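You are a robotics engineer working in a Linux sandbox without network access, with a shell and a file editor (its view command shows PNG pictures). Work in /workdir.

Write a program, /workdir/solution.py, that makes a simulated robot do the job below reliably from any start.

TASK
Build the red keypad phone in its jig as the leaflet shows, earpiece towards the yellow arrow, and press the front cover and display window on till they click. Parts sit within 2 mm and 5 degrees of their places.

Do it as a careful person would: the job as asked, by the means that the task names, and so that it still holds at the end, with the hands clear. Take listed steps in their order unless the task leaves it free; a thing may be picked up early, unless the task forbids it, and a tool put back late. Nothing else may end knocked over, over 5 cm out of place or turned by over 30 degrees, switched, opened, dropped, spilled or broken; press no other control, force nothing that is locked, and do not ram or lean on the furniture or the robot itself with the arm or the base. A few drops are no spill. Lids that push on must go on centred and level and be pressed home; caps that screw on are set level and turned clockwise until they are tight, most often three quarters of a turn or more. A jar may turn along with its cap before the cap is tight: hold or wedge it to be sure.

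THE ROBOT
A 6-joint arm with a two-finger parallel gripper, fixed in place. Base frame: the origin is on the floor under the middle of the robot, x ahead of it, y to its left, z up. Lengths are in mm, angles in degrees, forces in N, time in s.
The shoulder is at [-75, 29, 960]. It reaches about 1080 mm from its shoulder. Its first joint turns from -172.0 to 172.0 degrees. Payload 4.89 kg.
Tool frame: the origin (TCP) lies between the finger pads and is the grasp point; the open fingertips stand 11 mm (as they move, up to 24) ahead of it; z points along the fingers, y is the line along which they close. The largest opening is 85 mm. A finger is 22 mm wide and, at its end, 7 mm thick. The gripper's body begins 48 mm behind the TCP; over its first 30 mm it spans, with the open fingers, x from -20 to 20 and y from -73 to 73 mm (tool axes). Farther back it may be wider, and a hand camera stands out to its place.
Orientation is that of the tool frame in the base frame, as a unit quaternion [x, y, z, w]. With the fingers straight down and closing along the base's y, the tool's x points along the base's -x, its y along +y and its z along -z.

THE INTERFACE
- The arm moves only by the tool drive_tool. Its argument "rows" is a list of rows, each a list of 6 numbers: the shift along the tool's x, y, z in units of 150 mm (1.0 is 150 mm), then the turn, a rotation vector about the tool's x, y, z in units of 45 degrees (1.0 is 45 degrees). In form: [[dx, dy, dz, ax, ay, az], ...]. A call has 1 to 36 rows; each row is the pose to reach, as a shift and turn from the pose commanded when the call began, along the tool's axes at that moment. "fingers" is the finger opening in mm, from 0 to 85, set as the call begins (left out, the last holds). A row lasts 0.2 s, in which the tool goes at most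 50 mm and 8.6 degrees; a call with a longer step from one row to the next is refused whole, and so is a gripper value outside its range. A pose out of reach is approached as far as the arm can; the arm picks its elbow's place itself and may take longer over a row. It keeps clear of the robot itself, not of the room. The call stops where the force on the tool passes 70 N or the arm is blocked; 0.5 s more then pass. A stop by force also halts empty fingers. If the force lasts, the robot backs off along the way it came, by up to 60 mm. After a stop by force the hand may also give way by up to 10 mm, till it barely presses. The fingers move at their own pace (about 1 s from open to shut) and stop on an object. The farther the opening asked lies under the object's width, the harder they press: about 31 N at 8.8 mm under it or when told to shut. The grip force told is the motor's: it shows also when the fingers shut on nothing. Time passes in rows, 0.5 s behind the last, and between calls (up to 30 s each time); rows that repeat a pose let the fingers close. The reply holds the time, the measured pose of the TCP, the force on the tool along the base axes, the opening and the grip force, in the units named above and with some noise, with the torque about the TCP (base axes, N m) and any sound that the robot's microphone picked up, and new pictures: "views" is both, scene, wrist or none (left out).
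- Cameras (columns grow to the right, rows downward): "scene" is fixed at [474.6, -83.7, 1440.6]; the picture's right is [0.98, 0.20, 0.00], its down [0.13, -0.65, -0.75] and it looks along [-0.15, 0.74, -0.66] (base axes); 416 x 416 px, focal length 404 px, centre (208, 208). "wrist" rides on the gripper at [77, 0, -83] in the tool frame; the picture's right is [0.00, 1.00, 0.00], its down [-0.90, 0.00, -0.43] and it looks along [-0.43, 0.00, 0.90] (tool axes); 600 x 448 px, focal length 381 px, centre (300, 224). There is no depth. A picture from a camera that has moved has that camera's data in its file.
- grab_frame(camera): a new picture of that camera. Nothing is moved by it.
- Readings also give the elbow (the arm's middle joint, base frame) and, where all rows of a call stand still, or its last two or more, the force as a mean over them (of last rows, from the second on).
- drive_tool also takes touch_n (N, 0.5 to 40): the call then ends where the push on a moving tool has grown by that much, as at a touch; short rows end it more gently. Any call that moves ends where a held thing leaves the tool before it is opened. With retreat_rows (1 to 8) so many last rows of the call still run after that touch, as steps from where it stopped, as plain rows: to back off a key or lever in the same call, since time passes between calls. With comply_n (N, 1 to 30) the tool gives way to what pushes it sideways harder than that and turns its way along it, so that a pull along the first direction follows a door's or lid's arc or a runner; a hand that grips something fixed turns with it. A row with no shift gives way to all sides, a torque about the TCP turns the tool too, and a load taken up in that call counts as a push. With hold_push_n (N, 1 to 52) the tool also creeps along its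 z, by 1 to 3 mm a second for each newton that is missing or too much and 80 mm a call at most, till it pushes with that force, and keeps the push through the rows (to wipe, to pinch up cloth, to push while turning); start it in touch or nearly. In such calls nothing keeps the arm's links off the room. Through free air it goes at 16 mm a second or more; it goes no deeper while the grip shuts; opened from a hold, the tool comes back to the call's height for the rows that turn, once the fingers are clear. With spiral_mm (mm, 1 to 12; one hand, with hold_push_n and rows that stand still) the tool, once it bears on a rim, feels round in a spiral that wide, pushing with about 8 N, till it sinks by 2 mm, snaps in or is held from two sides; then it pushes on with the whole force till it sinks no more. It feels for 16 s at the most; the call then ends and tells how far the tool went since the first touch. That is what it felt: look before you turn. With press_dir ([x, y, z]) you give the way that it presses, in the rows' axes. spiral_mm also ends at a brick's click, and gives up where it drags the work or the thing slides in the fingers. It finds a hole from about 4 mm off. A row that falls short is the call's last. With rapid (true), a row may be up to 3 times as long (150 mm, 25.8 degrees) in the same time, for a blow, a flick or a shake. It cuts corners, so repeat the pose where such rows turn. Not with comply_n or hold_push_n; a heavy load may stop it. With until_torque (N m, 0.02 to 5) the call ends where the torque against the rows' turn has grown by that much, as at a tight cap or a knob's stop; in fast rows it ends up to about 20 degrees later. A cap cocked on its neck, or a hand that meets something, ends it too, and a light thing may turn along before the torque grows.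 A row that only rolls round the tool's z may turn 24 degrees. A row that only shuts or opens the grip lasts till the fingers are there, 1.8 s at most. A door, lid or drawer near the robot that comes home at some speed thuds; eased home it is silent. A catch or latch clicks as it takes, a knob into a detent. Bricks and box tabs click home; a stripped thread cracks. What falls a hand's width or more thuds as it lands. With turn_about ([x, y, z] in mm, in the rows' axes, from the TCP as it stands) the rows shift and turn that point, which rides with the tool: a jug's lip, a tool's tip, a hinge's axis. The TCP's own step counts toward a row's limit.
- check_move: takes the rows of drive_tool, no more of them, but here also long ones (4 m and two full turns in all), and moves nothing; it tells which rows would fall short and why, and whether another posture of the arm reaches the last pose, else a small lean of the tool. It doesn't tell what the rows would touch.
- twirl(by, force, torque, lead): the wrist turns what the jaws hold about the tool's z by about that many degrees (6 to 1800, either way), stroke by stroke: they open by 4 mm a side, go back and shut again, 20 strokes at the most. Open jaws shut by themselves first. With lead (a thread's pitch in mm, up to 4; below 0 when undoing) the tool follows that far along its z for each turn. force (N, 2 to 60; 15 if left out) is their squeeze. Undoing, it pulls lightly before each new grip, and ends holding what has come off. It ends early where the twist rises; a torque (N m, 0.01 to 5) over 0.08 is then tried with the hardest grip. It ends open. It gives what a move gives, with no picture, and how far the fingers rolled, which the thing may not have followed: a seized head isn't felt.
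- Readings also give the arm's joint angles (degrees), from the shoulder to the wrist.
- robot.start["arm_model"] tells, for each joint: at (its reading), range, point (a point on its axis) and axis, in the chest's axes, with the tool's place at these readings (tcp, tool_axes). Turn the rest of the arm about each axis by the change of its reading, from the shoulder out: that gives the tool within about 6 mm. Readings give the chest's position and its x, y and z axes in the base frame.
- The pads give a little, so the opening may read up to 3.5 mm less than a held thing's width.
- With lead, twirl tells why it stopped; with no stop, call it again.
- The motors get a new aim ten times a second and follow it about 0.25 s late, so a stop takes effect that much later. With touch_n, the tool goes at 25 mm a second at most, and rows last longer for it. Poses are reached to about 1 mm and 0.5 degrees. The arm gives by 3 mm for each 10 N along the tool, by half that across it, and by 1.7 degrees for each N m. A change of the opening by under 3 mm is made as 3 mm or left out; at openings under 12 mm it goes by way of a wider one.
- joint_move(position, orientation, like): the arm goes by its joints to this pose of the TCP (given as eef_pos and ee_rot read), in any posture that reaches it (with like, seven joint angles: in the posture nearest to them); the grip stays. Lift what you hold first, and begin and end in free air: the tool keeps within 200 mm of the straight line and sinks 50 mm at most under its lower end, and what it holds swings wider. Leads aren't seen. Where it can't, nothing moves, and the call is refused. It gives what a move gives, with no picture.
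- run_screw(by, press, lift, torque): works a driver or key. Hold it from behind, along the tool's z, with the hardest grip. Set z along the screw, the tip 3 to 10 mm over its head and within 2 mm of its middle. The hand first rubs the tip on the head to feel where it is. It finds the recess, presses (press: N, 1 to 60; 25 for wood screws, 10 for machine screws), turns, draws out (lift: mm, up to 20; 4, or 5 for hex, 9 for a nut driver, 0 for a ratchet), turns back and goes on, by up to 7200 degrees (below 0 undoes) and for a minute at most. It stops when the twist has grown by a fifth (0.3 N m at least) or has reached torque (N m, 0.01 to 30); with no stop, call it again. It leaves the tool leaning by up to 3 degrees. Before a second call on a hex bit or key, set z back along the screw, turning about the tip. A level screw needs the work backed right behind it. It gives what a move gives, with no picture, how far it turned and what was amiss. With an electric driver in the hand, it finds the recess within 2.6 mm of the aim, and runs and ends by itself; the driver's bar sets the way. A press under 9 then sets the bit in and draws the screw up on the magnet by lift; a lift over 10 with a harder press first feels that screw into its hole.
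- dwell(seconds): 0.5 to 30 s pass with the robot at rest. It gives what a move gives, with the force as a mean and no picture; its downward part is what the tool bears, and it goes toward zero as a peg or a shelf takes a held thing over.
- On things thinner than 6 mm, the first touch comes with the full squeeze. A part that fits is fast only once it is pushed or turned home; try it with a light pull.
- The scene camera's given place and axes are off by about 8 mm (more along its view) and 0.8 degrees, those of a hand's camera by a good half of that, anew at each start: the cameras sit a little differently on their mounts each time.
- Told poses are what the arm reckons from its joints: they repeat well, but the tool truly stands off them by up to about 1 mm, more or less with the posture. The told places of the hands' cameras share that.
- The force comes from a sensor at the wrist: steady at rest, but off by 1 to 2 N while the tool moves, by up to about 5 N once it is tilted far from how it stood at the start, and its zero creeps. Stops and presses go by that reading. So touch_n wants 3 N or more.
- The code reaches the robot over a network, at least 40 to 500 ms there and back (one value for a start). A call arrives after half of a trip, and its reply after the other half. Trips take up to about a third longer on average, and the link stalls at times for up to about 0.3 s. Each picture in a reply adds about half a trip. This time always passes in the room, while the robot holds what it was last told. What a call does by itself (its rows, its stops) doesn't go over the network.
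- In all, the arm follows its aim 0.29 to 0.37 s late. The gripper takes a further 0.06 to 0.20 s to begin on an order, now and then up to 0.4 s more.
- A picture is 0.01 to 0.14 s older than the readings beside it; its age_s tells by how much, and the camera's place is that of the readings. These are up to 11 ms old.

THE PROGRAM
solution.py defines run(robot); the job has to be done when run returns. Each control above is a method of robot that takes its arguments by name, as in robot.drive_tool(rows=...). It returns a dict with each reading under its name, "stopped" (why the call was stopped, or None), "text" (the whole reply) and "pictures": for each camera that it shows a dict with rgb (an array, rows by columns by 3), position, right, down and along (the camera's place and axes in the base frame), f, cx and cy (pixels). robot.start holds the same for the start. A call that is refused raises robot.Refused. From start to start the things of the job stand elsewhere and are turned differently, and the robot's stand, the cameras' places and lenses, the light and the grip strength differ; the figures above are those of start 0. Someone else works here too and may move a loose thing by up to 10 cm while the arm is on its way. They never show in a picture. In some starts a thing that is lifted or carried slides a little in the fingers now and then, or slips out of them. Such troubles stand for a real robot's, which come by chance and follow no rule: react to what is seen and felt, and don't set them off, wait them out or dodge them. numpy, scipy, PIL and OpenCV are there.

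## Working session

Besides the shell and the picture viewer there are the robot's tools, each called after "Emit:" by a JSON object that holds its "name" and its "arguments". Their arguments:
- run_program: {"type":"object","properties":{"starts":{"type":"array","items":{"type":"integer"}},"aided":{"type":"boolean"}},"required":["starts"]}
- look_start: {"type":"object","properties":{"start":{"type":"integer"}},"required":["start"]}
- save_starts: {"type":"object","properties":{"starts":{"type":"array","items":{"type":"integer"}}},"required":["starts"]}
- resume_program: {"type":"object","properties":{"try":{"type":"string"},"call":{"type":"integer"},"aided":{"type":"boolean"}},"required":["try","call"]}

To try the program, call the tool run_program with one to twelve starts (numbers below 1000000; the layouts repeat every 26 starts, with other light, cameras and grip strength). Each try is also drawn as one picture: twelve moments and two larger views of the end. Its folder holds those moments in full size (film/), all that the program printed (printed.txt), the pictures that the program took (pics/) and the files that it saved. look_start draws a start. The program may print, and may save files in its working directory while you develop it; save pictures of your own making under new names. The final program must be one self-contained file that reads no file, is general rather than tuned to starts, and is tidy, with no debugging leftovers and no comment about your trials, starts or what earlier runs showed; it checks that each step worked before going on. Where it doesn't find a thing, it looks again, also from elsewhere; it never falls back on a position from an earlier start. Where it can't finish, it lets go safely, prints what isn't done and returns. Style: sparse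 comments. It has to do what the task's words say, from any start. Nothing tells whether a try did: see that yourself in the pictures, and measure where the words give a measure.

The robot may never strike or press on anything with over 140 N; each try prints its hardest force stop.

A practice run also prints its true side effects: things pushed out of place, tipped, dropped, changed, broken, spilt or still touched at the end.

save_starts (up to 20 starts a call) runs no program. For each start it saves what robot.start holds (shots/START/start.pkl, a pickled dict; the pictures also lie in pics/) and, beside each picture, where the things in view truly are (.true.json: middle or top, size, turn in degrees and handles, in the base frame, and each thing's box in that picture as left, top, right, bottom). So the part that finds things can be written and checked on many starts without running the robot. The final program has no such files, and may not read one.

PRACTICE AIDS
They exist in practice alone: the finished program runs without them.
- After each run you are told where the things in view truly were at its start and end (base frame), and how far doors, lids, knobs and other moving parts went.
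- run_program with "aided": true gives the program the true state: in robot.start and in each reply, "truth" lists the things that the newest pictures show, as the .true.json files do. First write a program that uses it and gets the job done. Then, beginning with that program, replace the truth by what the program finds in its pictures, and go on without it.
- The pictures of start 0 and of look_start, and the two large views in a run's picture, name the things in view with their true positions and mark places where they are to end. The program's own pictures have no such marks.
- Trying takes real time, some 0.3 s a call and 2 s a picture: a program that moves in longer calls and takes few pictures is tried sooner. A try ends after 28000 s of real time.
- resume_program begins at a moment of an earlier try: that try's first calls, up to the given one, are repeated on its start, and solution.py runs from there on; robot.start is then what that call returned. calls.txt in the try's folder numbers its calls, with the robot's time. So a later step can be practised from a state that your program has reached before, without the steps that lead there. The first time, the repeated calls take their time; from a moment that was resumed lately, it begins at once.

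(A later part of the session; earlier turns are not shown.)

View /tmp/a.png

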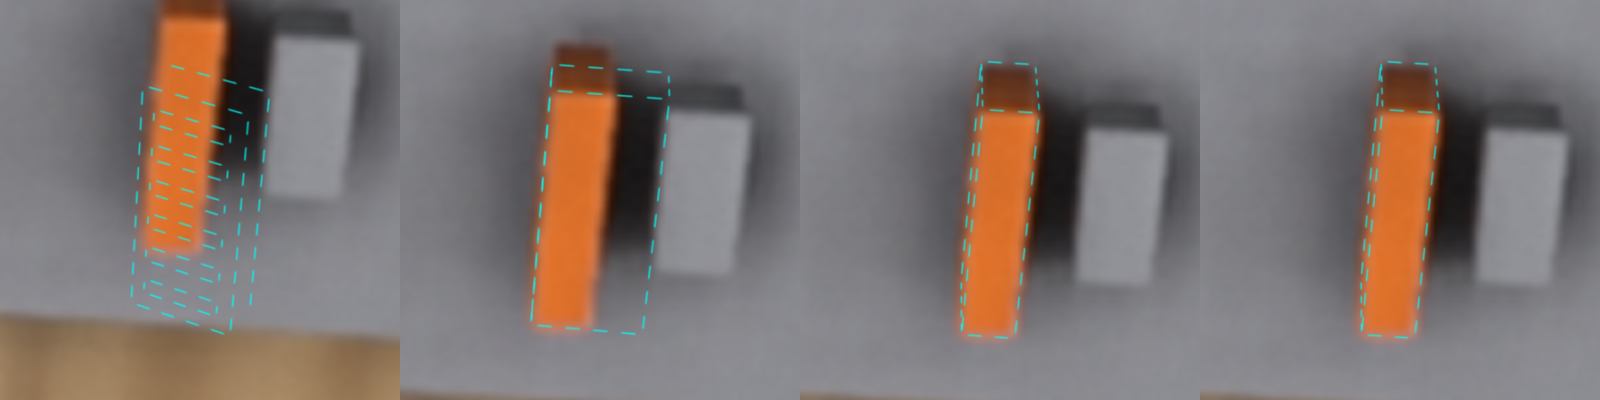

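```bash
cd /workdir; ls dev; cat dev/build.sh; cat dev/resume.sh; wc -l dev/p*.py dev/dbg.py
```

```text
ba.py
base.py
build.sh
cal0.pkl
db0.pkl
dbg.py
e1.py
e2.py
e3.py
ev.sh
geo.py
lib.py
mont.py
old_p4.txt
ortho.py
p1_models.py
p2_vision.py
p3_hand.py
p4_job.py
resume.sh
rl.py
sweep.py
t1.py
t10.py
t11.py
t2.py
t3.py
t4.py
t5.py
t6.py
t7.py
t8.py
t9.py
x1.py
x2.py
#!/bin/bash
# dev/build.sh [final]
cd /workdir
if [ "$1" = final ]; then cat dev/p[1-9]_*.py | grep -v '  #D$' > solution.py; else cat dev/p[1-9]_*.py dev/dbg.py > solution.py; fi
python -m pyflakes solution.py 2>/dev/null; python -c "import ast;ast.parse(open('solution.py').read())"; wc -l solution.py
#!/bin/bash
# dev/resume.sh runs/NNN_startS STEP [exp.py defining go(job,k)]
cd /workdir
cat dev/p[1-9]_*.py dev/dbg.py > solution.py
if [ -n "$3" ]; then cat $3 >> solution.py; else printf 'def go(job,k):\n    for step in STEPS[k:]: job.fit_part(step)\n' >> solution.py; fi
printf "def run(robot):\n    go(restore(robot,'/workdir/$1/state$2.pkl'),$2)\n" >> solution.py
python -c "import pickle;print('call',pickle.load(open('$1/state$2.pkl','rb'))['call'])"
  348 dev/p1_models.py
  257 dev/p2_vision.py
  153 dev/p3_hand.py
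  562 dev/p4_job.py
   41 dev/dbg.py
 1361 total
```

```bash
cd /workdir; cat dev/p1_models.py
```

```text
"""Builds the keypad phone in its jig, guided by the wrist camera."""
from collections import namedtuple

import cv2
import numpy as np
from scipy.optimize import least_squares
from scipy.spatial.transform import Rotation

# ---------------------------------------------------------------- geometry


def frame(x=0.0, y=0.0, z=0.0, yaw=0.0):
    return rigid((x, y, z), (0, 0, yaw))


def rigid(shift=(0, 0, 0), turn=(0, 0, 0)):
    pose = np.eye(4)
    pose[:3, :3] = Rotation.from_rotvec(turn, degrees=True).as_matrix()
    pose[:3, 3] = shift
    return pose


def inverse(pose):
    out = np.eye(4)
    out[:3, :3] = pose[:3, :3].T
    out[:3, 3] = -pose[:3, :3].T @ pose[:3, 3]
    return out


def place(pose, points):
    return np.asarray(points, float) @ pose[:3, :3].T + pose[:3, 3]


def shifted(pose, shift):
    return rigid(shift) @ pose


def twist(pose):
    """Shift (mm) and rotation vector (degrees) of a pose."""
    return np.r_[pose[:3, 3], Rotation.from_matrix(pose[:3, :3]).as_rotvec(degrees=True)]


def adjoint(pose):
    """Carries a small twist from a pose's own axes to its parent's."""
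    axes = pose[:3, :3]
    return np.block([[axes, np.radians(np.cross(pose[:3, 3], axes.T).T)], [np.zeros((3, 3)), axes]])


def yaw_of(pose):
    return np.degrees(np.arctan2(pose[1, 0], pose[0, 0]))


def tilt_of(pose):
    return np.degrees(np.arccos(np.clip(pose[2, 2], -1, 1)))


def wrap(angle):
    return (angle + 180.0) % 360.0 - 180.0


def norm(vector):
    return float(np.linalg.norm(vector))


def rect(width, length, x=0.0, y=0.0, radius=0.0):
    points = []
    for k, (sx, sy) in enumerate(((1, 1), (-1, 1), (-1, -1), (1, -1))):
        for a in np.radians(90 * k + np.linspace(0, 90, 6 if radius else 1)):
            points.append((x + sx * (width / 2 - radius) + radius * np.cos(a),
                           y + sy * (length / 2 - radius) + radius * np.sin(a)))
    return np.array(points)


def disc(radius, x=0.0, y=0.0, sides=24):
    a = np.linspace(0, 2 * np.pi, sides, endpoint=False)
    return np.c_[x + radius * np.cos(a), y + radius * np.sin(a)]


# ------------------------------------------------------------------ models

COLOURS = dict(red=(170, 50, 48), green=(48, 120, 66), orange=(205, 105, 36), blue=(48, 88, 165),
               yellow=(215, 165, 45), white=(215, 213, 212), silver=(165, 162, 158), dark=(48, 48, 50),
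               glass=(50, 53, 58), gold=(200, 163, 72))
BRIGHTNESS = dict(white=(150, 255), silver=(115, 255), dark=(0, 75), glass=(0, 135), gold=(40, 255))


class Model:
    """A thing as edges, convex blocks and coloured patches; origin mid-bottom, y to the earpiece."""

    def __init__(self, name, size, period=360):
        self.name, self.size, self.period = name, np.array(size, float), period
        self.ends, self.steps, self.upper, self.rims, self.blocks, self.patches = [], [], [], [], [], []

    def piece(self, start, end, step=(0, 0, 0), upper=True, rim=False):
        """step is the change of colour from the right of the edge to its left, where it is known."""
        cuts = np.linspace(start, end, int(np.ceil(norm(np.subtract(end, start)) / (2.5 + self.size.max() / 40))) + 1)
        for ends in zip(cuts, cuts[1:]):
            self.ends.append(ends)
            self.steps.append(np.array(step) / max(norm(step), 1e-9))
            self.upper.append(upper)
            self.rims.append(rim)

    def edge(self, outline, z, step=(0, 0, 0), upper=True, closed=True, rim=False):
        corners = np.c_[outline, np.full(len(outline), z)]
        for start, end in list(zip(corners, np.roll(corners, -1, 0)))[:None if closed else -1]:
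            self.piece(start, end, step, upper, rim)

    def wall(self, outline, low, high, step):
        """A side coloured like its top: it shows its foot where it faces the camera, else its rim."""
        self.edge(outline, low, step, upper=False)
        self.edge(outline, high, step, rim=True)

    def block(self, outline, low, high):
        side = np.roll(outline, -1, 0) - outline
        out = np.c_[side[:, 1], -side[:, 0]] / np.linalg.norm(side, axis=1, keepdims=True)
        normals = np.r_[np.c_[out, np.zeros(len(out))], [[0, 0, 1], [0, 0, -1]]]
        self.blocks.append((normals, np.r_[(out * outline).sum(1), high, -low]))

    def patch(self, outline, z, colour, on=None):
        self.patches.append((outline, z, colour))
        if on:
            self.edge(outline, z, np.subtract(COLOURS[colour], COLOURS[on]))

    def body(self, outline, low, high, colour, bevel=0.0):
        self.block(outline, low + bevel, high - bevel)
        self.patch(outline, high, colour)
        self.edge(outline, high - bevel)
        self.edge(outline, low + bevel, upper=False)

    def fence(self, width, length, x, y, low, high, thick):
        for s in (-1, 1):
            self.block(rect(thick, length, x + s * (width - thick) / 2, y), low, high)
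            self.block(rect(width, thick, x, y + s * (length - thick) / 2), low, high)

    def finish(self):
        self.ends, self.steps, self.upper, self.rims = map(np.array, (self.ends, self.steps, self.upper, self.rims))
        scale = 4
        half = np.ceil(self.size[:2] / 2 + 2)
        index = np.full((2 * scale * half[::-1]).astype(int), 255, np.uint8)
        for k, (outline, _, colour) in enumerate(self.patches):
            cv2.fillPoly(index, [np.round((outline + half) * scale).astype(np.int32)], k if colour else 255)
        spots, self.tints = [], []
        for tint in COLOURS:
            mask = np.isin(index, [k for k, p in enumerate(self.patches) if p[2] == tint])
            rows, cols = np.nonzero(cv2.erode(mask.astype(np.uint8), np.ones((3, 3))))
            count = min(len(rows), int(np.clip(len(rows) ** 0.5 / 5, 4, 30)))
            for i in np.random.default_rng(0).choice(len(rows), count, replace=False):
                spots.append((cols[i] / scale - half[0], rows[i] / scale - half[1],
                              self.patches[index[rows[i], cols[i]]][1]))
                self.tints.append(tint)
        self.spots = np.array(spots)
        return self


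ARROW = np.array([(-11, 72.5), (11, 72.5), (0, 82.5)])


def jig_model():
    m = Model('jig', (99, 169, 4))
    m.block(rect(99, 169), -12, -0.55)
    m.patch(rect(99, 169, radius=6), 0, 'white')
    m.edge(rect(99.3, 169.3, radius=6), -0.55)
    darker = np.subtract(COLOURS['dark'], COLOURS['white'])
    for sx in (-1, 1):
        for sy in (-1, 1):
            for w, l, x, y in ((8, 30, 31.5, 56.5), (15.3, 8, 19.85, 67.5)):
                m.block(rect(w - 0.4, l - 0.4, sx * x, sy * y), 0, 2.5)
                m.patch(rect(w, l, sx * x, sy * y), 2, 'dark')
            m.block(rect(5.6, 29.8, sx * 32.6, sy * 56.5), 0, 4.7)
            m.block(rect(17.6, 5.6, sx * 21, sy * 68.6), 0, 4.7)
            for z, line in ((0, ((35.4, 71.3), (12.2, 71.3), (12.2, 63.6), (27.6, 63.6), (27.6, 41.6),
                                 (35.4, 41.6), (35.4, 71.3))),
                            (4.7, ((29.8, 41.6), (35.4, 41.6), (35.4, 71.4), (12.2, 71.4), (12.2, 65.8)))):
                m.edge((np.array(line) * (sx, sy))[::sx * sy], z, darker, closed=False, rim=z > 0)
    m.patch(ARROW, 1.5, 'yellow')
    return m.finish()


def shell_model():
    m = Model('back shell', (54, 126, 8))
    m.patch(rect(54, 126, radius=9), 4, 'red')
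    m.edge(rect(53.9, 125.9, radius=9), 7.7)
    m.edge(rect(53.7, 125.8, radius=9), 0.25, upper=False)
    m.edge(rect(49.7, 121.7, radius=6.85), 7.9, (-1, -0.3, -0.3))
    m.block(rect(53.6, 125.7, radius=9), 0, 2)
    m.fence(53.6, 125.7, 0, 0, 0, 7.7, 1.95)
    for w, l, x, y in ((36, 52, 0, -14), (26, 11, 5, -51), (9, 16, 14, 29)):
        m.fence(w + 3.7, l + 3.7, x, y, 2, 4.7, 1.5)
        m.edge(rect(w + 3.7, l + 3.7, x, y), 4.7)
    m.edge(disc(11.85, -9, 29), 4.7)
    m.block(disc(11.85, -9, 29, 12), 2, 4.4)
    for r, x, y in ((2, 18, 50), (2, 22.2, -34), (3, -17, 52), (3, -17, -52)):
        m.block(disc(r, x, y, 8), 2, 8)
        m.edge(disc(r, x, y, 10), 8, (1, 0.3, 0.3))
    for y in (-52, 52):
        m.block(disc(1.4, -17, y, 6), 8, 13)
    return m.finish()


def battery_model():
    m = Model('battery', (36, 52, 5.4))
    m.body(rect(36, 51.7, 0, -0.15), 0, 5.4, 'white', 0.1)
    m.patch(rect(34.8, 4.7, 0, 23.3), 5.4, 'dark')
    m.edge(np.array([(-17, 20.6), (3, 20.6)]), 5.4, (-1, -1, -1), closed=False)
    for x in (5, 9, 13):
        m.patch(rect(2.4, 4, x, 23.4), 5.4, None)
        m.patch(rect(1.5, 2.8, x, 23.4), 5.4, 'gold')
    return m.finish()


def aerial_model():
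    m = Model('aerial block', (26, 11, 5.4), 180)
    m.body(rect(25.8, 11), 0, 5.5, 'orange', 0.3)
    for x in range(-10, 11, 4):
        m.patch(rect(1.7, 8, x), 5.55, None)
        m.edge(rect(1.7, 8, x), 5.55)
    return m.finish()


def speaker_model():
    m = Model('loudspeaker', (20, 20, 5.4), 0)
    m.block(disc(10), 0, 5.4)
    m.edge(disc(10), 0, upper=False)
    m.patch(disc(9.3), 5.5, 'silver', 'dark')
    m.patch(disc(7.6), 5.5, 'dark', 'silver')
    return m.finish()


def motor_model():
    m = Model('shaker motor', (9, 16, 5.4), 180)
    m.body(rect(8.9, 15.8), 0, 5.5, 'blue', 0.3)
    m.patch(rect(4.8, 10), 5.55, 'silver', 'blue')
    return m.finish()


def board_model():
    m = Model('circuit board', (48, 119, 4))
    m.body(rect(48, 119, radius=6), 0, 1.5, 'green')
    m.patch(rect(45.7, 47.7, 0, -23.5), 2.5, 'white')
    for w, l, x, y, tint in ((42, 44, 0, -23.5, 'white'), (38, 40, 0, 23.5, 'silver'), (15.6, 8, 2.1, 52.4, 'dark')):
        m.fence(w + 3.7, l + 3.7, x, y, 1.5, 4, 1.5)
        m.wall(rect(w + 3.7, l + 3.7, x, y), 1.5, 4, np.subtract(COLOURS[tint], COLOURS['green']))
    m.patch(rect(19.3, 11.7, 2.1, 52.4), 4, None)
    for row in range(5):
        for x in (-13, 0, 13):
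            m.edge(disc(3.05, x, -39.4 + 8.05 * row, 8), 1.6, (-1, -1, -1))
    return m.finish()


def display_model():
    m = Model('display', (38, 40, 4))
    m.body(rect(37.8, 39.9), 0, 4, 'silver', 0.05)
    m.patch(rect(34.9, 33.2, 0, 2.05), 4.15, 'glass', 'silver')
    m.patch(rect(23.9, 3.9, 0, -17.55), 4.15, 'orange', 'silver')
    return m.finish()


def earpiece_model():
    m = Model('earpiece', (16, 8, 4), 180)
    m.body(rect(15.5, 7.8), 0, 4, 'silver', 0.15)
    m.patch(rect(11.9, 3.95), 4.25, 'dark', 'silver')
    return m.finish()


def keys_model():
    m = Model('key mat', (42, 44, 7.6))
    m.block(rect(41.4, 43.6), 0, 1.8)
    m.edge(rect(41.7, 43.8), 1.8)
    m.edge(rect(41.4, 43.8), 0, upper=False)
    m.block(rect(38.4, 40.4), 1.8, 7.2)
    m.edge(np.array([(-19.2, 13), (-19.2, -20.3), (19.2, -20.3), (19.2, 13)]), 1.8, (-1, -1, -1), False, False)
    for row in range(5):
        for x, top in ((-13.2, 'green'), (0, None), (13.2, 'red')):
            key = rect(12, 7.15, x, -16.7 + 8.35 * row)
            m.patch(key, 7.2, top if row == 4 else 'dark')
            if row == 4:
                m.edge(key[:2], 7.2, closed=False)
            else:
                m.patch(rect(5, 7, *key.mean(0)), 7.2, None)
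            for side in np.flatnonzero((row < 4, x >= 0, row > 0, x <= 0)):
                m.edge(np.roll(key, -side, 0)[:2], 7.2, (1, 1, 1), closed=False)
    return m.finish()


def cover_model():
    m = Model('front cover', (54, 126, 8.7))
    m.patch(rect(54, 126, radius=9), 8.7, 'red')
    m.edge(rect(54.1, 126.1, radius=9), 8.5)
    m.edge(rect(53.6, 125.8, radius=9), 0.2, upper=False)
    m.fence(53.6, 125.8, 0, 0, 0.2, 8.5, 2)
    for w, l, x, y in ((54, 21.2, 0, 52.4), (54, 7.5, 0, 1.4), (54, 18.4, 0, -53.8),
                       (6.9, 126, 23.55, 0), (6.9, 126, -23.55, 0)):
        m.block(rect(w, l, x, y), 7.1, 8.5)
    for opening in (rect(34.4, 36.6, 0, 23.5), rect(40.2, 42.2, 0, -23.5)):
        m.patch(opening, 8.7, None)
        m.edge(opening, 8.55)
        m.edge(opening, 7.1, upper=False)
    m.patch(rect(14, 2, 0, 52.4), 8.7, None)
    m.edge(rect(14, 2, 0, 52.4), 8.7, (-1, 0, 0))
    m.patch(rect(32, 8, 0, -53), 8.7, None)
    return m.finish()


def window_model():
    m = Model('display window', (40, 42, 3), 180)
    m.fence(40, 42, 0, 0, 1.6, 3, 3.5)
    m.patch(rect(40, 42, radius=1.5), 3, 'dark')
    m.patch(rect(33, 35), 3, None)
    m.edge(rect(40, 42, radius=1.5), 3)
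    m.edge(rect(40, 42, radius=1.5), 1.6, upper=False)
    m.edge(rect(33, 34.9), 3.1)
    return m.finish()


def overturned_model(part, colour, roll):
    """A small part without its markings, rolled about its long axis, which lies along x."""
    length, width, height = part.size[:2].max(), part.size[:2].min(), part.size[2]
    outline = rect(length - 0.2, width - 0.2) if part.period else disc(length / 2)
    m = Model(part.name, (length, width, height), 360 if roll % 90 else 180 if roll else part.period)
    m.body(outline, 0, height, colour)
    for corner in outline if part.period else ():
        m.piece((*corner, 0), (*corner, height))
    m.finish()
    pose = rigid(turn=(roll, 0, 0)) @ frame(z=-height / 2)
    m.size = 2 * place(pose, m.ends).max((0, 1))
    pose[2, 3] += m.size[2] / 2
    m.ends, m.spots = place(pose, m.ends), place(pose, m.spots * (0.85, 0.6, 0.5))
    m.upper = m.ends[:, :, 2].mean(1) > 0.3 * m.size[2]
    m.blocks = [(normals @ pose[:3, :3].T, limits - normals @ inverse(pose)[:3, 3]) for normals, limits in m.blocks]
    return m


def finger_reach(opening):
    """How far the fingertips stand ahead of the TCP; they swing on 57 mm links."""
    return np.sqrt(57.15 ** 2 - (opening / 2 - 5) ** 2) - 32.75


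def finger_model(opening):
    m = Model('fingers', (22, 85, 60))
    tip = finger_reach(opening)
    for s in (-1, 1):
        m.block(rect(22.6, 7.6, 0, s * (opening / 2 + 3.5)), tip - 38, tip)
        m.block(rect(18, 13, 0, s * (opening / 2 + 9)), tip - 40, tip - 9)
        m.block(rect(30, 26, 0, s * (opening / 2 + 13)), tip - 70, tip - 33)
        m.block(rect(40, 60, 0, s * (opening / 2 + 42)), tip - 90, tip - 45)
    return m
```

```bash
cd /workdir; cat dev/p2_vision.py
```

```text
# ------------------------------------------------------------------ vision

CAMERA_ON_TOOL = rigid((76.9, 0, -83.1), (0, -25.47, 0)) @ frame(yaw=90)
Fit = namedtuple('Fit', 'pose support colour seen stiffness')
FREE = (30, 30, 30, 30, 30, 30)


class View:
    """A picture with its camera's pose; told is that pose before the mount's correction."""

    def __init__(self, picture, mount=np.eye(4), opening=None):
        axes = np.c_[picture['right'], picture['down'], picture['along']]
        self.told = rigid(picture['position'], Rotation.from_matrix(axes).as_rotvec(degrees=True))
        self.camera = self.told @ mount
        self.tool = self.told @ inverse(CAMERA_ON_TOOL)
        self.fingers = [] if opening is None else [finger_model(opening)]
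        self.rgb = picture['rgb'].astype(np.float32)
        self.f, self.centre = picture['f'], np.array([picture['cx'], picture['cy']]) - 0.5

    def project(self, points):
        local = place(inverse(self.camera), points)
        return self.f * local[..., :2] / np.maximum(local[..., 2:], 1.0) + self.centre

    def ground(self, pixels, z):
        rays = np.c_[(np.asarray(pixels) - self.centre) / self.f, np.ones(len(pixels))] @ self.camera[:3, :3].T
        return self.camera[:3, 3] + rays * (z - self.camera[2, 3]) / np.minimum(rays[:, 2:], -0.2)

    def sample(self, pixels, image=None, how=cv2.INTER_CUBIC):
        grid = pixels.reshape(-1, pixels.shape[-2], 2).astype(np.float32)
        out = cv2.remap(self.rgb if image is None else image, grid, None, how, borderMode=cv2.BORDER_REPLICATE)
        return out.reshape(*pixels.shape[:-1], -1)

    def inside(self, pixels, margin=3):
        return ((pixels > margin) & (pixels < np.array(self.rgb.shape[1::-1]) - 1 - margin)).all(-1)

    def visible(self, points, things):
        free = self.inside(self.project(points))
        for model, pose in things + [(fingers, self.tool) for fingers in self.fingers]:
            start = place(inverse(pose), points)
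            ray = place(inverse(pose), self.camera[:3, 3]) - start
            for normals, limits in model.blocks:
                rate = ray @ normals.T
                rate[np.abs(rate) < 1e-9] = 1e-9
                cross = (limits - 0.04 - start @ normals.T) / rate
                enter = np.where(rate < 0, cross, 0).max(1).clip(0)
                free &= enter >= np.where(rate > 0, cross, 1).min(1)
        return free


def likeness(rgb, tint):
    """How well colours match a named one, from 0 to 1."""
    def hue(colour):
        log = np.log(np.maximum(colour, 0) + 10.0)
        return log[..., 0] - log[..., 1], log[..., 2] - log[..., 1]
    (a, b), (a0, b0) = hue(rgb), hue(np.array(COLOURS[tint], np.float32))
    light = rgb.mean(-1)
    amiss = np.log((light.clip(*BRIGHTNESS.get(tint, (45, 175))) + 25) / (light.clip(0) + 25))
    return np.exp(-0.5 * (((a - a0) ** 2 + (b - b0) ** 2) / (0.15 + 0.22 * np.hypot(a0, b0)) ** 2 + (amiss / 0.2) ** 2))


def edge_field(rgb, blur):
    """Edge strength from 0 to 1 as a vector at twice the angle of the edge's normal."""
    image = cv2.GaussianBlur(np.sqrt(np.maximum(rgb, 0) + 8.0), (0, 0), blur)
    gx, gy = cv2.Sobel(image, -1, 1, 0, scale=0.125), cv2.Sobel(image, -1, 0, 1, scale=0.125)
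    field = np.dstack([(gx * gx - gy * gy).sum(2), 2 * (gx * gy).sum(2)])
    return field / (np.linalg.norm(field, axis=2, keepdims=True) + (0.22 / blur) ** 2)


def search(model, view, z, count=3, around=None, radius=np.inf):
    """Best level poses of a model that lies with its bottom at height z, as (score, pose)."""
    top = z + model.ends[model.upper, 0, 2].mean()
    height = view.camera[2, 3] - top
    step = max(model.size.max() / 80, 0.5, 0.8 * height / view.f)
    rows, cols = view.rgb.shape[:2]
    corners = view.ground([(0, 0), (cols, 0), (0, rows), (cols, rows)], top)[:, :2]
    reach = norm(model.size[:2]) / 2
    middle = view.ground([view.centre], top)[0, :2] if around is None else np.asarray(around)[:2]
    radius = min(radius, 0.85 * height)
    low, high = np.maximum(corners.min(0), middle - radius), np.minimum(corners.max(0), middle + radius)
    if (high - low < 2 * step).any():
        return []
    pad = int(reach / step) + 2
    xs, ys = (np.arange(-pad, int((b - a) / step) + pad) * step + a for a, b in zip(low, high))
    ground = np.dstack([*np.meshgrid(xs, ys), np.full((len(ys), len(xs)), top)])
    pixels = view.project(ground)
    source = cv2.GaussianBlur(view.rgb, (0, 0), max(0.3, 0.4 * step * view.f / height))
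    flat = view.sample(pixels, source, cv2.INTER_LINEAR)
    coarse = ground[::4, ::4]
    seen = view.visible(coarse.reshape(-1, 3), []).reshape(coarse.shape[:2]).astype(np.uint8)
    seen = cv2.erode(np.kron(seen, np.ones((4, 4), np.uint8))[:len(ys), :len(xs)], np.ones((5, 5))) > 0
    field = edge_field(flat, 0.8)
    edges = [np.where(seen, cv2.dilate(field @ np.float32([np.cos(a), np.sin(a)]), np.ones((2, 2))), np.float32(0.3))
             for a in np.arange(12) * np.pi / 6]
    tints = {t: np.where(seen, likeness(flat, t), 0.3).astype(np.float32) for t in set(model.tints)}
    ends = model.ends[model.upper][:, :, :2]
    length = np.linalg.norm(ends[:, 1] - ends[:, 0], axis=1)
    ends = ends[np.searchsorted(np.cumsum(length), (np.arange(70) + 0.5) / 70 * length.sum())]
    bearing = np.degrees(np.arctan2(*(ends[:, 1] - ends[:, 0]).T[::-1])) + 90
    turns = np.arange(0, model.period or 1, np.degrees(1.8 * step / reach))
    shape = (len(ys) - 2 * pad, len(xs) - 2 * pad)
    best, best_turn = np.zeros(shape, np.float32), np.zeros(shape, np.float32)

    def mean_at(maps, points, turn):
        total = np.zeros(shape, np.float32)
        for image, (i, j) in zip(maps, np.round(points @ frame(yaw=turn)[:2, :2].T / step).astype(int) + pad):
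            total += image[j:j + shape[0], i:i + shape[1]]
        return total / len(points)

    for turn in turns:
        score = mean_at([edges[k] for k in np.round((bearing + turn) / 15).astype(int) % 12], ends.mean(1), turn)
        score *= mean_at([tints[t] for t in model.tints], model.spots[:, :2], turn)
        best_turn[score > best] = turn
        best = np.maximum(best, score)
    found = []
    for _ in range(count):
        j, i = np.unravel_index(best.argmax(), shape)
        found.append((float(best[j, i]), frame(xs[i + pad], ys[j + pad], z, best_turn[j, i])))
        cv2.circle(best, (int(i), int(j)), int(model.size[:2].min() / 2 / step), 0, -1)
    return found


def seek(model, view, heights, **where):
    found = [hit for z in heights for hit in search(model, view, z, 1, **where)]
    return max(found, key=lambda hit: hit[0], default=(0.0, None))


def distinct(hits, apart):
    """The poses of the hits, best first, without those close to a better one."""
    poses = []
    for _, pose in sorted(hits, key=lambda hit: -hit[0]):
        if all(norm(pose[:2, 3] - other[:2, 3]) > apart for other in poses):
            poses.append(pose)
    return poses


def clear_edges(model, pose, view, others):
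    """Which edge pieces a view shows, and a weight that is low where another edge runs close by."""
    ends = place(pose, model.ends)
    things = [(model, pose)] + others
    faces = (np.cross(ends[:, 1] - ends[:, 0], pose[:3, 2]) * (view.camera[:3, 3] - ends[:, 0])).sum(1) > 0
    shown = np.flatnonzero(~(faces & model.rims) & view.visible(ends[:, 0] * 0.85 + ends[:, 1] * 0.15, things)
                           & view.visible(ends[:, 0] * 0.15 + ends[:, 1] * 0.85, things))
    pixels = view.project(ends[shown])
    run = pixels[:, 1] - pixels[:, 0]
    length = np.linalg.norm(run, axis=1) + 1e-9
    run /= length[:, None]
    gap = pixels.mean(1)[None] - pixels.mean(1)[:, None]
    along = np.abs((gap * run[:, None]).sum(2))
    across = np.abs(gap[..., 0] * run[:, None, 1] - gap[..., 1] * run[:, None, 0])
    close = (np.abs(run @ run.T) > 0.95) & (along < 0.55 * length[:, None]) & (across > 0.4) & (across < 2.5)
    return shown, np.minimum(length, 10) / 10 * np.where(close.any(1), 0.25, 1.0)


def measure(model, pose, view, shown, reach):
    """Per edge piece: how a twist of the pose moves it in the picture, and offsets and merits of edges nearby."""
    ends = place(pose, model.ends[shown])
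    pixels = view.project(ends)
    run = pixels[:, 1] - pixels[:, 0]
    normal = np.c_[run[:, 1], -run[:, 0]] / (np.linalg.norm(run, axis=1, keepdims=True) + 1e-9)
    offsets = np.arange(-reach - 1.5, reach + 1.6, 0.5)
    along = pixels[:, :1] + np.linspace(0.12, 0.88, 5)[:, None] * run[:, None]
    profile = view.sample(along[:, :, None] + offsets[:, None] * normal[:, None, None]).mean(1)
    slope = (profile[:, 3:-1] - profile[:, 1:-3]) * 0.5 + (profile[:, 4:] - profile[:, :-4]) * 0.25
    steps = model.steps[shown]
    contrast = np.where(steps.any(1)[:, None], (slope * steps[:, None]).sum(2), np.linalg.norm(slope, axis=2))
    left, mid, right = contrast[:, :-2], contrast[:, 1:-1], contrast[:, 2:]
    offsets = offsets[3:-3] + (0.25 * (right - left) / np.maximum(2 * mid - left - right, 1e-6)).clip(-0.3, 0.3)
    mid = np.where((mid > left) & (mid >= right) & (mid > 2.5), mid, 0)
    merit = mid / (mid + 6 + 0.15 * mid.max(1, keepdims=True))
    strongest = np.argsort(-merit, axis=1)[:, :2 + int(reach) // 2]
    points = ends.mean(1)
    local = place(inverse(view.camera), points)
    gradient = np.c_[normal, -(normal * local[:, :2]).sum(1) / local[:, 2]] * view.f / local[:, 2:]
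    gradient = gradient @ view.camera[:3, :3].T
    rows = np.c_[gradient @ pose[:3, :3], np.radians(np.cross(points - pose[:3, 3], gradient)) @ pose[:3, :3]]
    return rows, np.take_along_axis(offsets, strongest, 1), np.take_along_axis(merit, strongest, 1)


def settle(rows, offsets, merits, prior, pull, starts):
    """From each starting twist, matches pieces to edges and solves, in turn; gives the best twist and its support."""
    steps = starts
    outer = (rows[:, :, None] * rows[:, None]).reshape(-1, 36)
    for scale in (2.0, 1.5, 1.1, 0.8, 0.7, 0.7)[0 if len(starts) > 1 else 2:]:
        gaps = (offsets[None] - (steps @ rows.T)[..., None]).astype(np.float32)
        closeness = merits.astype(np.float32) * np.exp(-0.5 * (gaps / scale) ** 2)
        pick = closeness.argmax(2)[..., None]
        weight = np.take_along_axis(closeness, pick, 2)[..., 0] / 0.5 ** 2
        gap = np.take_along_axis(gaps, pick, 2)[..., 0]
        stiffness = (weight @ outer).reshape(-1, 6, 6) + np.diag(prior)
        steps = steps + np.linalg.solve(stiffness, ((weight * gap) @ rows + prior * (pull - steps))[..., None])[..., 0]
    best = np.argmax(weight.sum(1) * 0.7 ** 2 - 0.5 * (prior * (steps - pull) ** 2).sum(1))
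    return steps[best], weight[best] * 0.5 ** 2, stiffness[best]


def fit(model, pose, views, slack, others=(), reach=2.0, anchor=None):
    """Lays a model's edges on those in the views, up to reach (mm) away; slack ties it to the anchor pose."""
    anchor = pose if anchor is None else anchor
    slack = np.array(slack, float)
    scale = max(view.f / norm(view.camera[:3, 3] - pose[:3, 3]) for view in views)
    arm = np.radians(norm(model.size[:2]) / 2)
    spread = np.minimum(2 * slack, reach * np.array([1, 1, 1, 0.4 / arm, 0.4 / arm, 0.6 / arm]))
    random = np.random.default_rng(0)
    for share, tries in ((1, 250), (0.35, 30), (0, 1), (0, 1)):
        shown = [(view, *clear_edges(model, pose, view, list(others))) for view in views]
        shown = [entry for entry in shown if len(entry[1]) > 3]
        if not shown:
            return Fit(pose, 0.0, 0.0, 0.0, np.eye(6))
        pixels = round(2.5 + 1.2 * share * reach * scale)
        rows, offsets, merits = map(
            np.concatenate, zip(*[measure(model, pose, view, pieces, pixels) for view, pieces, _ in shown]))
        weight = np.concatenate([entry[2] for entry in shown])
        starts = random.uniform(-1, 1, (tries, 6)) * spread * share
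        starts[0] = 0
        step, agreement, stiffness = settle(rows, offsets, merits * weight[:, None], slack ** -2,
                                            twist(inverse(pose) @ anchor), starts)
        pose = pose @ rigid(step[:3], step[3:])
    seen = sum(model.upper[entry[1]].sum() for entry in shown) / model.upper.sum() / len(views)
    return Fit(pose, agreement.sum() / weight.sum(), colour_match(model, pose, views, others), seen, stiffness)


def colour_match(model, pose, views, others=()):
    """How well the model's colours show, from 0 to 1; the worst of them counts most."""
    spots, tints, scores = place(pose, model.spots), np.array(model.tints), {}
    for view in views:
        shown = view.visible(spots, list(others))
        colours = view.sample(view.project(spots)[None])[0]
        for tint in set(tints[shown]):
            scores.setdefault(tint, []).extend(likeness(colours[shown & (tints == tint)], tint))
    if not scores:
        return 0.0
    mean = np.concatenate(list(scores.values())).mean()
    return float(np.sqrt(mean * min((sum(each) + mean) / (len(each) + 1) for each in scores.values())))


def calibrate(sightings, height):
    """The wrist camera's offset from its told place and the pose of a level model at a known height."""
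    first = sightings[0][1].pose
    measured = []
    for view, seen in sightings:
        to_camera = inverse(view.camera) @ seen.pose
        wobble = adjoint(inverse(to_camera))
        spread = np.linalg.inv(seen.stiffness) + wobble @ np.diag((0.12 ** 2,) * 3 + (0.02 ** 2,) * 3) @ wobble.T
        measured.append((view.told, to_camera, np.linalg.cholesky(np.linalg.inv(spread)).T))

    def unpack(x):
        return rigid(x[:3], x[3:6]), frame(*first[:3, 3], yaw_of(first)) @ rigid(x[6:9], x[9:])

    def residuals(x):
        offset, where = unpack(x)
        return np.concatenate([scale @ twist(inverse(told @ offset @ to_camera) @ where)
                               for told, to_camera, scale in measured]
                              + [x[:3] / 6, x[3:6], x[9:11] / 0.1, [(where[2, 3] - height) / 0.1]])

    solution = least_squares(residuals, np.zeros(12), loss='soft_l1', f_scale=2.0)
    return *unpack(solution.x), float(np.sqrt(np.mean(solution.fun ** 2)))
```

```bash
cd /workdir; cat dev/p3_hand.py; cat dev/dbg.py
```

```text
# ------------------------------------------------------------------ motion

FINGERS_DOWN = rigid(turn=(180, 0, 0))
ARM_SPAN, WRIST_ASIDE, WRIST_AHEAD, WRIST_TO_TCP, WRIST_RANGE = 809.0, 133.5, 100.0, 242.0, 168.0


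class Trouble(Exception):
    """A step did not work."""


class Slip(Trouble):
    """The held part has left the fingers."""


def tool_pose(position, yaw, lean=0.0, roll=0.0):
    """Fingers down with the tool's x along yaw; a lean of 25 degrees points the camera straight down."""
    return frame(*position, yaw) @ FINGERS_DOWN @ rigid(turn=(roll, 0, 0)) @ rigid(turn=(0, lean, 0))


def turned_about(point, turn):
    return rigid(point, turn) @ rigid(-np.asarray(point))


def tilt_and_yaw(tool):
    """A tool's orientation as a yaw followed by a tilt (rotation vector) about a level axis."""
    axis = np.cross((0, 0, -1), tool[:3, 2])
    tilt = axis / max(norm(axis), 1e-9) * (180 - tilt_of(tool))
    return tilt, yaw_of(rigid(turn=-tilt) @ tool)


class Hand:
    """Moves the tool through poses in the base frame and keeps track of what was commanded."""

    def __init__(self, robot):
        self.robot = robot
        self.mount = np.eye(4)
        self.holding = False
        self.base = np.add(robot.start['arm_model']['point'][0], robot.start['chest position'])
        self.note(robot.start)
        self.aim = self.pose

    def note(self, reading):
        self.reading = reading
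        self.pose = rigid(reading['eef_pos'], Rotation.from_quat(reading['ee_rot']).as_rotvec(degrees=True))
        self.opening = reading['width']

    def posture(self, pose):
        """How far the arm must stretch for a pose, and the last joint's angle."""
        wrist = pose[:3, 3] - WRIST_TO_TCP * pose[:3, 2] - self.base
        bearing = np.arctan2(wrist[1], wrist[0]) - np.arcsin(min(1.0, WRIST_ASIDE / norm(wrist[:2])))
        across = np.array([-np.sin(bearing), np.cos(bearing), 0])
        ahead = np.cross(pose[:3, 2], across)
        ahead /= norm(ahead)
        return (norm(wrist - WRIST_ASIDE * across - WRIST_AHEAD * ahead),
                np.degrees(np.arctan2(ahead @ pose[:3, 1], -ahead @ pose[:3, 0])))

    def reaches(self, pose):
        stretch, wrist = self.posture(pose)
        return stretch < ARM_SPAN and abs(wrist) < WRIST_RANGE

    def within_reach(self, pose, pivot=None):
        """The pose, swung about a point towards the robot as far as it takes to be reached."""
        pivot = place(pose, (0, 0, 22)) if pivot is None else pivot
        outward = (pivot - self.base) * (1, 1, 0)
        axis = np.cross(outward / norm(outward), (0, 0, 1))
        for swing in range(0, 50, 2):
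            for spin in (0, 15, -15, 30, -30):
                swung = turned_about(pivot, swing * axis) @ turned_about(pivot, (0, 0, spin)) @ pose
                if self.reaches(swung):
                    return swung
                if self.posture(swung)[0] >= ARM_SPAN:
                    break
        raise Trouble('a place is out of reach')

    def path(self, start, goal, pace):
        """Poses a row apart, eased at both ends, turning the way round that the wrist allows."""
        (tilt, yaw), (last_tilt, last_yaw) = tilt_and_yaw(start), tilt_and_yaw(goal)
        turn = wrap(last_yaw - yaw)
        turn += 360 * round((self.posture(start)[1] - self.posture(goal)[1] - turn) / 360)
        rows = max(norm(goal[:3, 3] - start[:3, 3]) / pace, np.hypot(turn, norm(last_tilt - tilt)) / 7.5)
        speed = np.ones(int(np.ceil(rows + 1e-9)))
        if len(speed) > 2:
            speed = np.r_[0.5, speed[1:], 0.5]
        return [rigid(start[:3, 3] + t * (goal[:3, 3] - start[:3, 3]), tilt + t * (last_tilt - tilt))
                @ tool_pose((0, 0, 0), yaw + t * turn) for t in np.cumsum(speed) / speed.sum()]

    def move(self, *goals, pace=40.0, rest=0, **options):
        """Goes through the goals in short rows; gives the reason if the arm was stopped."""
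        poses = []
        for goal in goals:
            poses += self.path(poses[-1] if poses else self.aim, goal, pace)
        poses += poses[-1:] * rest
        while poses:
            part, poses = poses[:20], poses[20:]
            rows = [(twist(inverse(self.aim) @ p) / (150, 150, 150, 45, 45, 45)).tolist() for p in part]
            self.note(self.robot.drive_tool(rows=rows, **options))
            line, self.aim = [self.aim] + part, part[-1]
            if self.reading['stopped']:
                line = np.array([p[:3, 3] for p in line])
                line = np.linspace(line[:-1], line[1:], 40).reshape(-1, 3)
                nearest = line[np.linalg.norm(line - self.pose[:3, 3], axis=1).argmin()]
                self.aim = shifted(self.aim, nearest - self.aim[:3, 3])
                self.resync(2.5, 1.0)
                if 'changed by' not in self.reading['stopped']: log('  stop:', self.reading['stopped'][:90], ps(self.pose), self.reading['ft_force'])  #D
            if self.holding and (self.reading['grip_force'] < 3 or 'left the tool' in (self.reading['stopped'] or '')):
                self.holding = False
                raise Slip('it slipped out of the fingers')
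            if self.reading['stopped']:
                return self.reading['stopped']
        return None

    def resync(self, shift, turn, share=0.0):
        """Takes the measured pose as the commanded one where the two have come apart."""
        off = twist(inverse(self.aim) @ self.pose)
        apart = norm(off[:3]) > shift or norm(off[3:]) > turn
        if apart: log('  resync', off)  #D
        self.aim = self.pose if apart else self.aim @ rigid(share * off[:3], share * off[3:])
        return apart

    def travel(self, *goals, rest=1, **options):
        """A move through free air that has to arrive."""
        for _ in range(3):
            stopped = self.move(*goals, rest=rest, **options)
            if stopped and 'left the tool' not in stopped:
                raise Trouble('the arm was stopped: ' + stopped)
            if not stopped and not self.resync(2.0, 0.8, 0.25):
                return
            goals = goals[-1:]
        if norm(self.pose[:3, 3] - goals[-1][:3, 3]) > 5:
            raise Trouble('the arm fell short of a pose')

    def rise(self, height, **options):
        self.travel(self.within_reach(shifted(self.aim, (0, 0, height))), **options)

    def lower(self, distance, force=3.5, pace=1.5):
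        """Straight down by so much, or until a touch; tells whether it touched."""
        return self.move(shifted(self.aim, (0, 0, -distance)), pace=pace, rest=1, touch_n=force) is not None

    def grip(self, width):
        self.move(self.aim, rest=1, fingers=width - 2.8)
        self.holding = self.reading['grip_force'] > 4 and self.opening > width - 1.5
        return self.holding

    def let_go(self):
        self.holding = False
        self.move(self.aim, rest=1, fingers=min(self.opening + 4, 85))
        self.rise(16, pace=6)

    def look(self):
        picture = self.robot.grab_frame(camera='wrist')['pictures']['wrist']
        return View(picture, self.mount, self.opening)


import pickle as _pk, time as _time
np.set_printoptions(precision=2, suppress=True, linewidth=220)
def ps(p): return '[%7.2f %7.2f %7.2f | %5.2f %5.2f %7.2f]'%(*p[:3,3],np.degrees(np.arcsin(p[2,1])),-np.degrees(np.arcsin(p[2,0])),yaw_of(p))
def fs(f): return ps(f.pose)+' s%.2f c%.2f v%.2f'%f[1:4]
_N=[0,0]
def log(*a): print('c%d p%d'%tuple(_N),*[('%.2f'%x if isinstance(x,float) else x) for x in a])
def sounds(h): return [l for l in h.reading['text'].split('\n') if not l.startswith(('time_s','eef_pos','ee_rot','ft_force','torque','width','grip_force','joint','elbow','chest','mean force'))]
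class _Count:
    def __init__(s,r): s._r=r; s.start=r.start; s.Refused=r.Refused; s.w=85
    def __getattr__(s,k):
        f=getattr(s._r,k)
        def g(**a):
            out=f(**a);_N[0]+=1
            s.w=out.get('width',s.w)
            if out.get('pictures'): _N[1]+=1; _W.append(s.w)
            t=[l for l in out['text'].split('\n') if 'sound' in l.lower() or 'heard' in l.lower()]
            if t: log('   SOUND',t)
            return out
        return g
_W=[]
_run=run
def run(robot):
    t=_time.process_time()
    try: _run(_Count(robot))
    finally:
        log('cpu',_time.process_time()-t); _pk.dump(_W,open('widths.pkl','wb'))

def dump(job,step):
    if job.robot.start['time_s']>0: return
    _pk.dump(dict(call=_N[0],mount=job.hand.mount,jig=job.jig,built={m.name:p for m,p in job.built.items()},aim=job.hand.aim,
        survey=[{k:(v.astype(np.uint8) if k=='rgb' else v) for k,v in x.__dict__.items() if k!='fingers'} for x in job.survey],
        arm=job.robot.start['arm_model'],chest=job.robot.start['chest position'],reading={k:v for k,v in job.hand.reading.items() if k!='pictures'}),
        open('state%d.pkl'%[s.model.name for s in STEPS].index(step.model.name),'wb'))
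def restore(robot,path):
    st=_pk.load(open(path,'rb'));robot=_Count(robot)
    robot.start={**st['reading'],**robot.start,'arm_model':st['arm'],'chest position':st['chest']}
    job=Job(robot);job.hand.mount=st['mount'];job.jig=st['jig'];job.hand.aim=st['aim'];job.hand.resync(1.5,.6)
    names={s.model.name:s.model for s in STEPS};job.built={names[k]:p for k,p in st['built'].items()}
    for d in st['survey']:
        v=View.__new__(View);v.__dict__.update(d);v.rgb=v.rgb.astype(np.float32);v.fingers=[finger_model(85)];job.survey.append(v)
    return job
```

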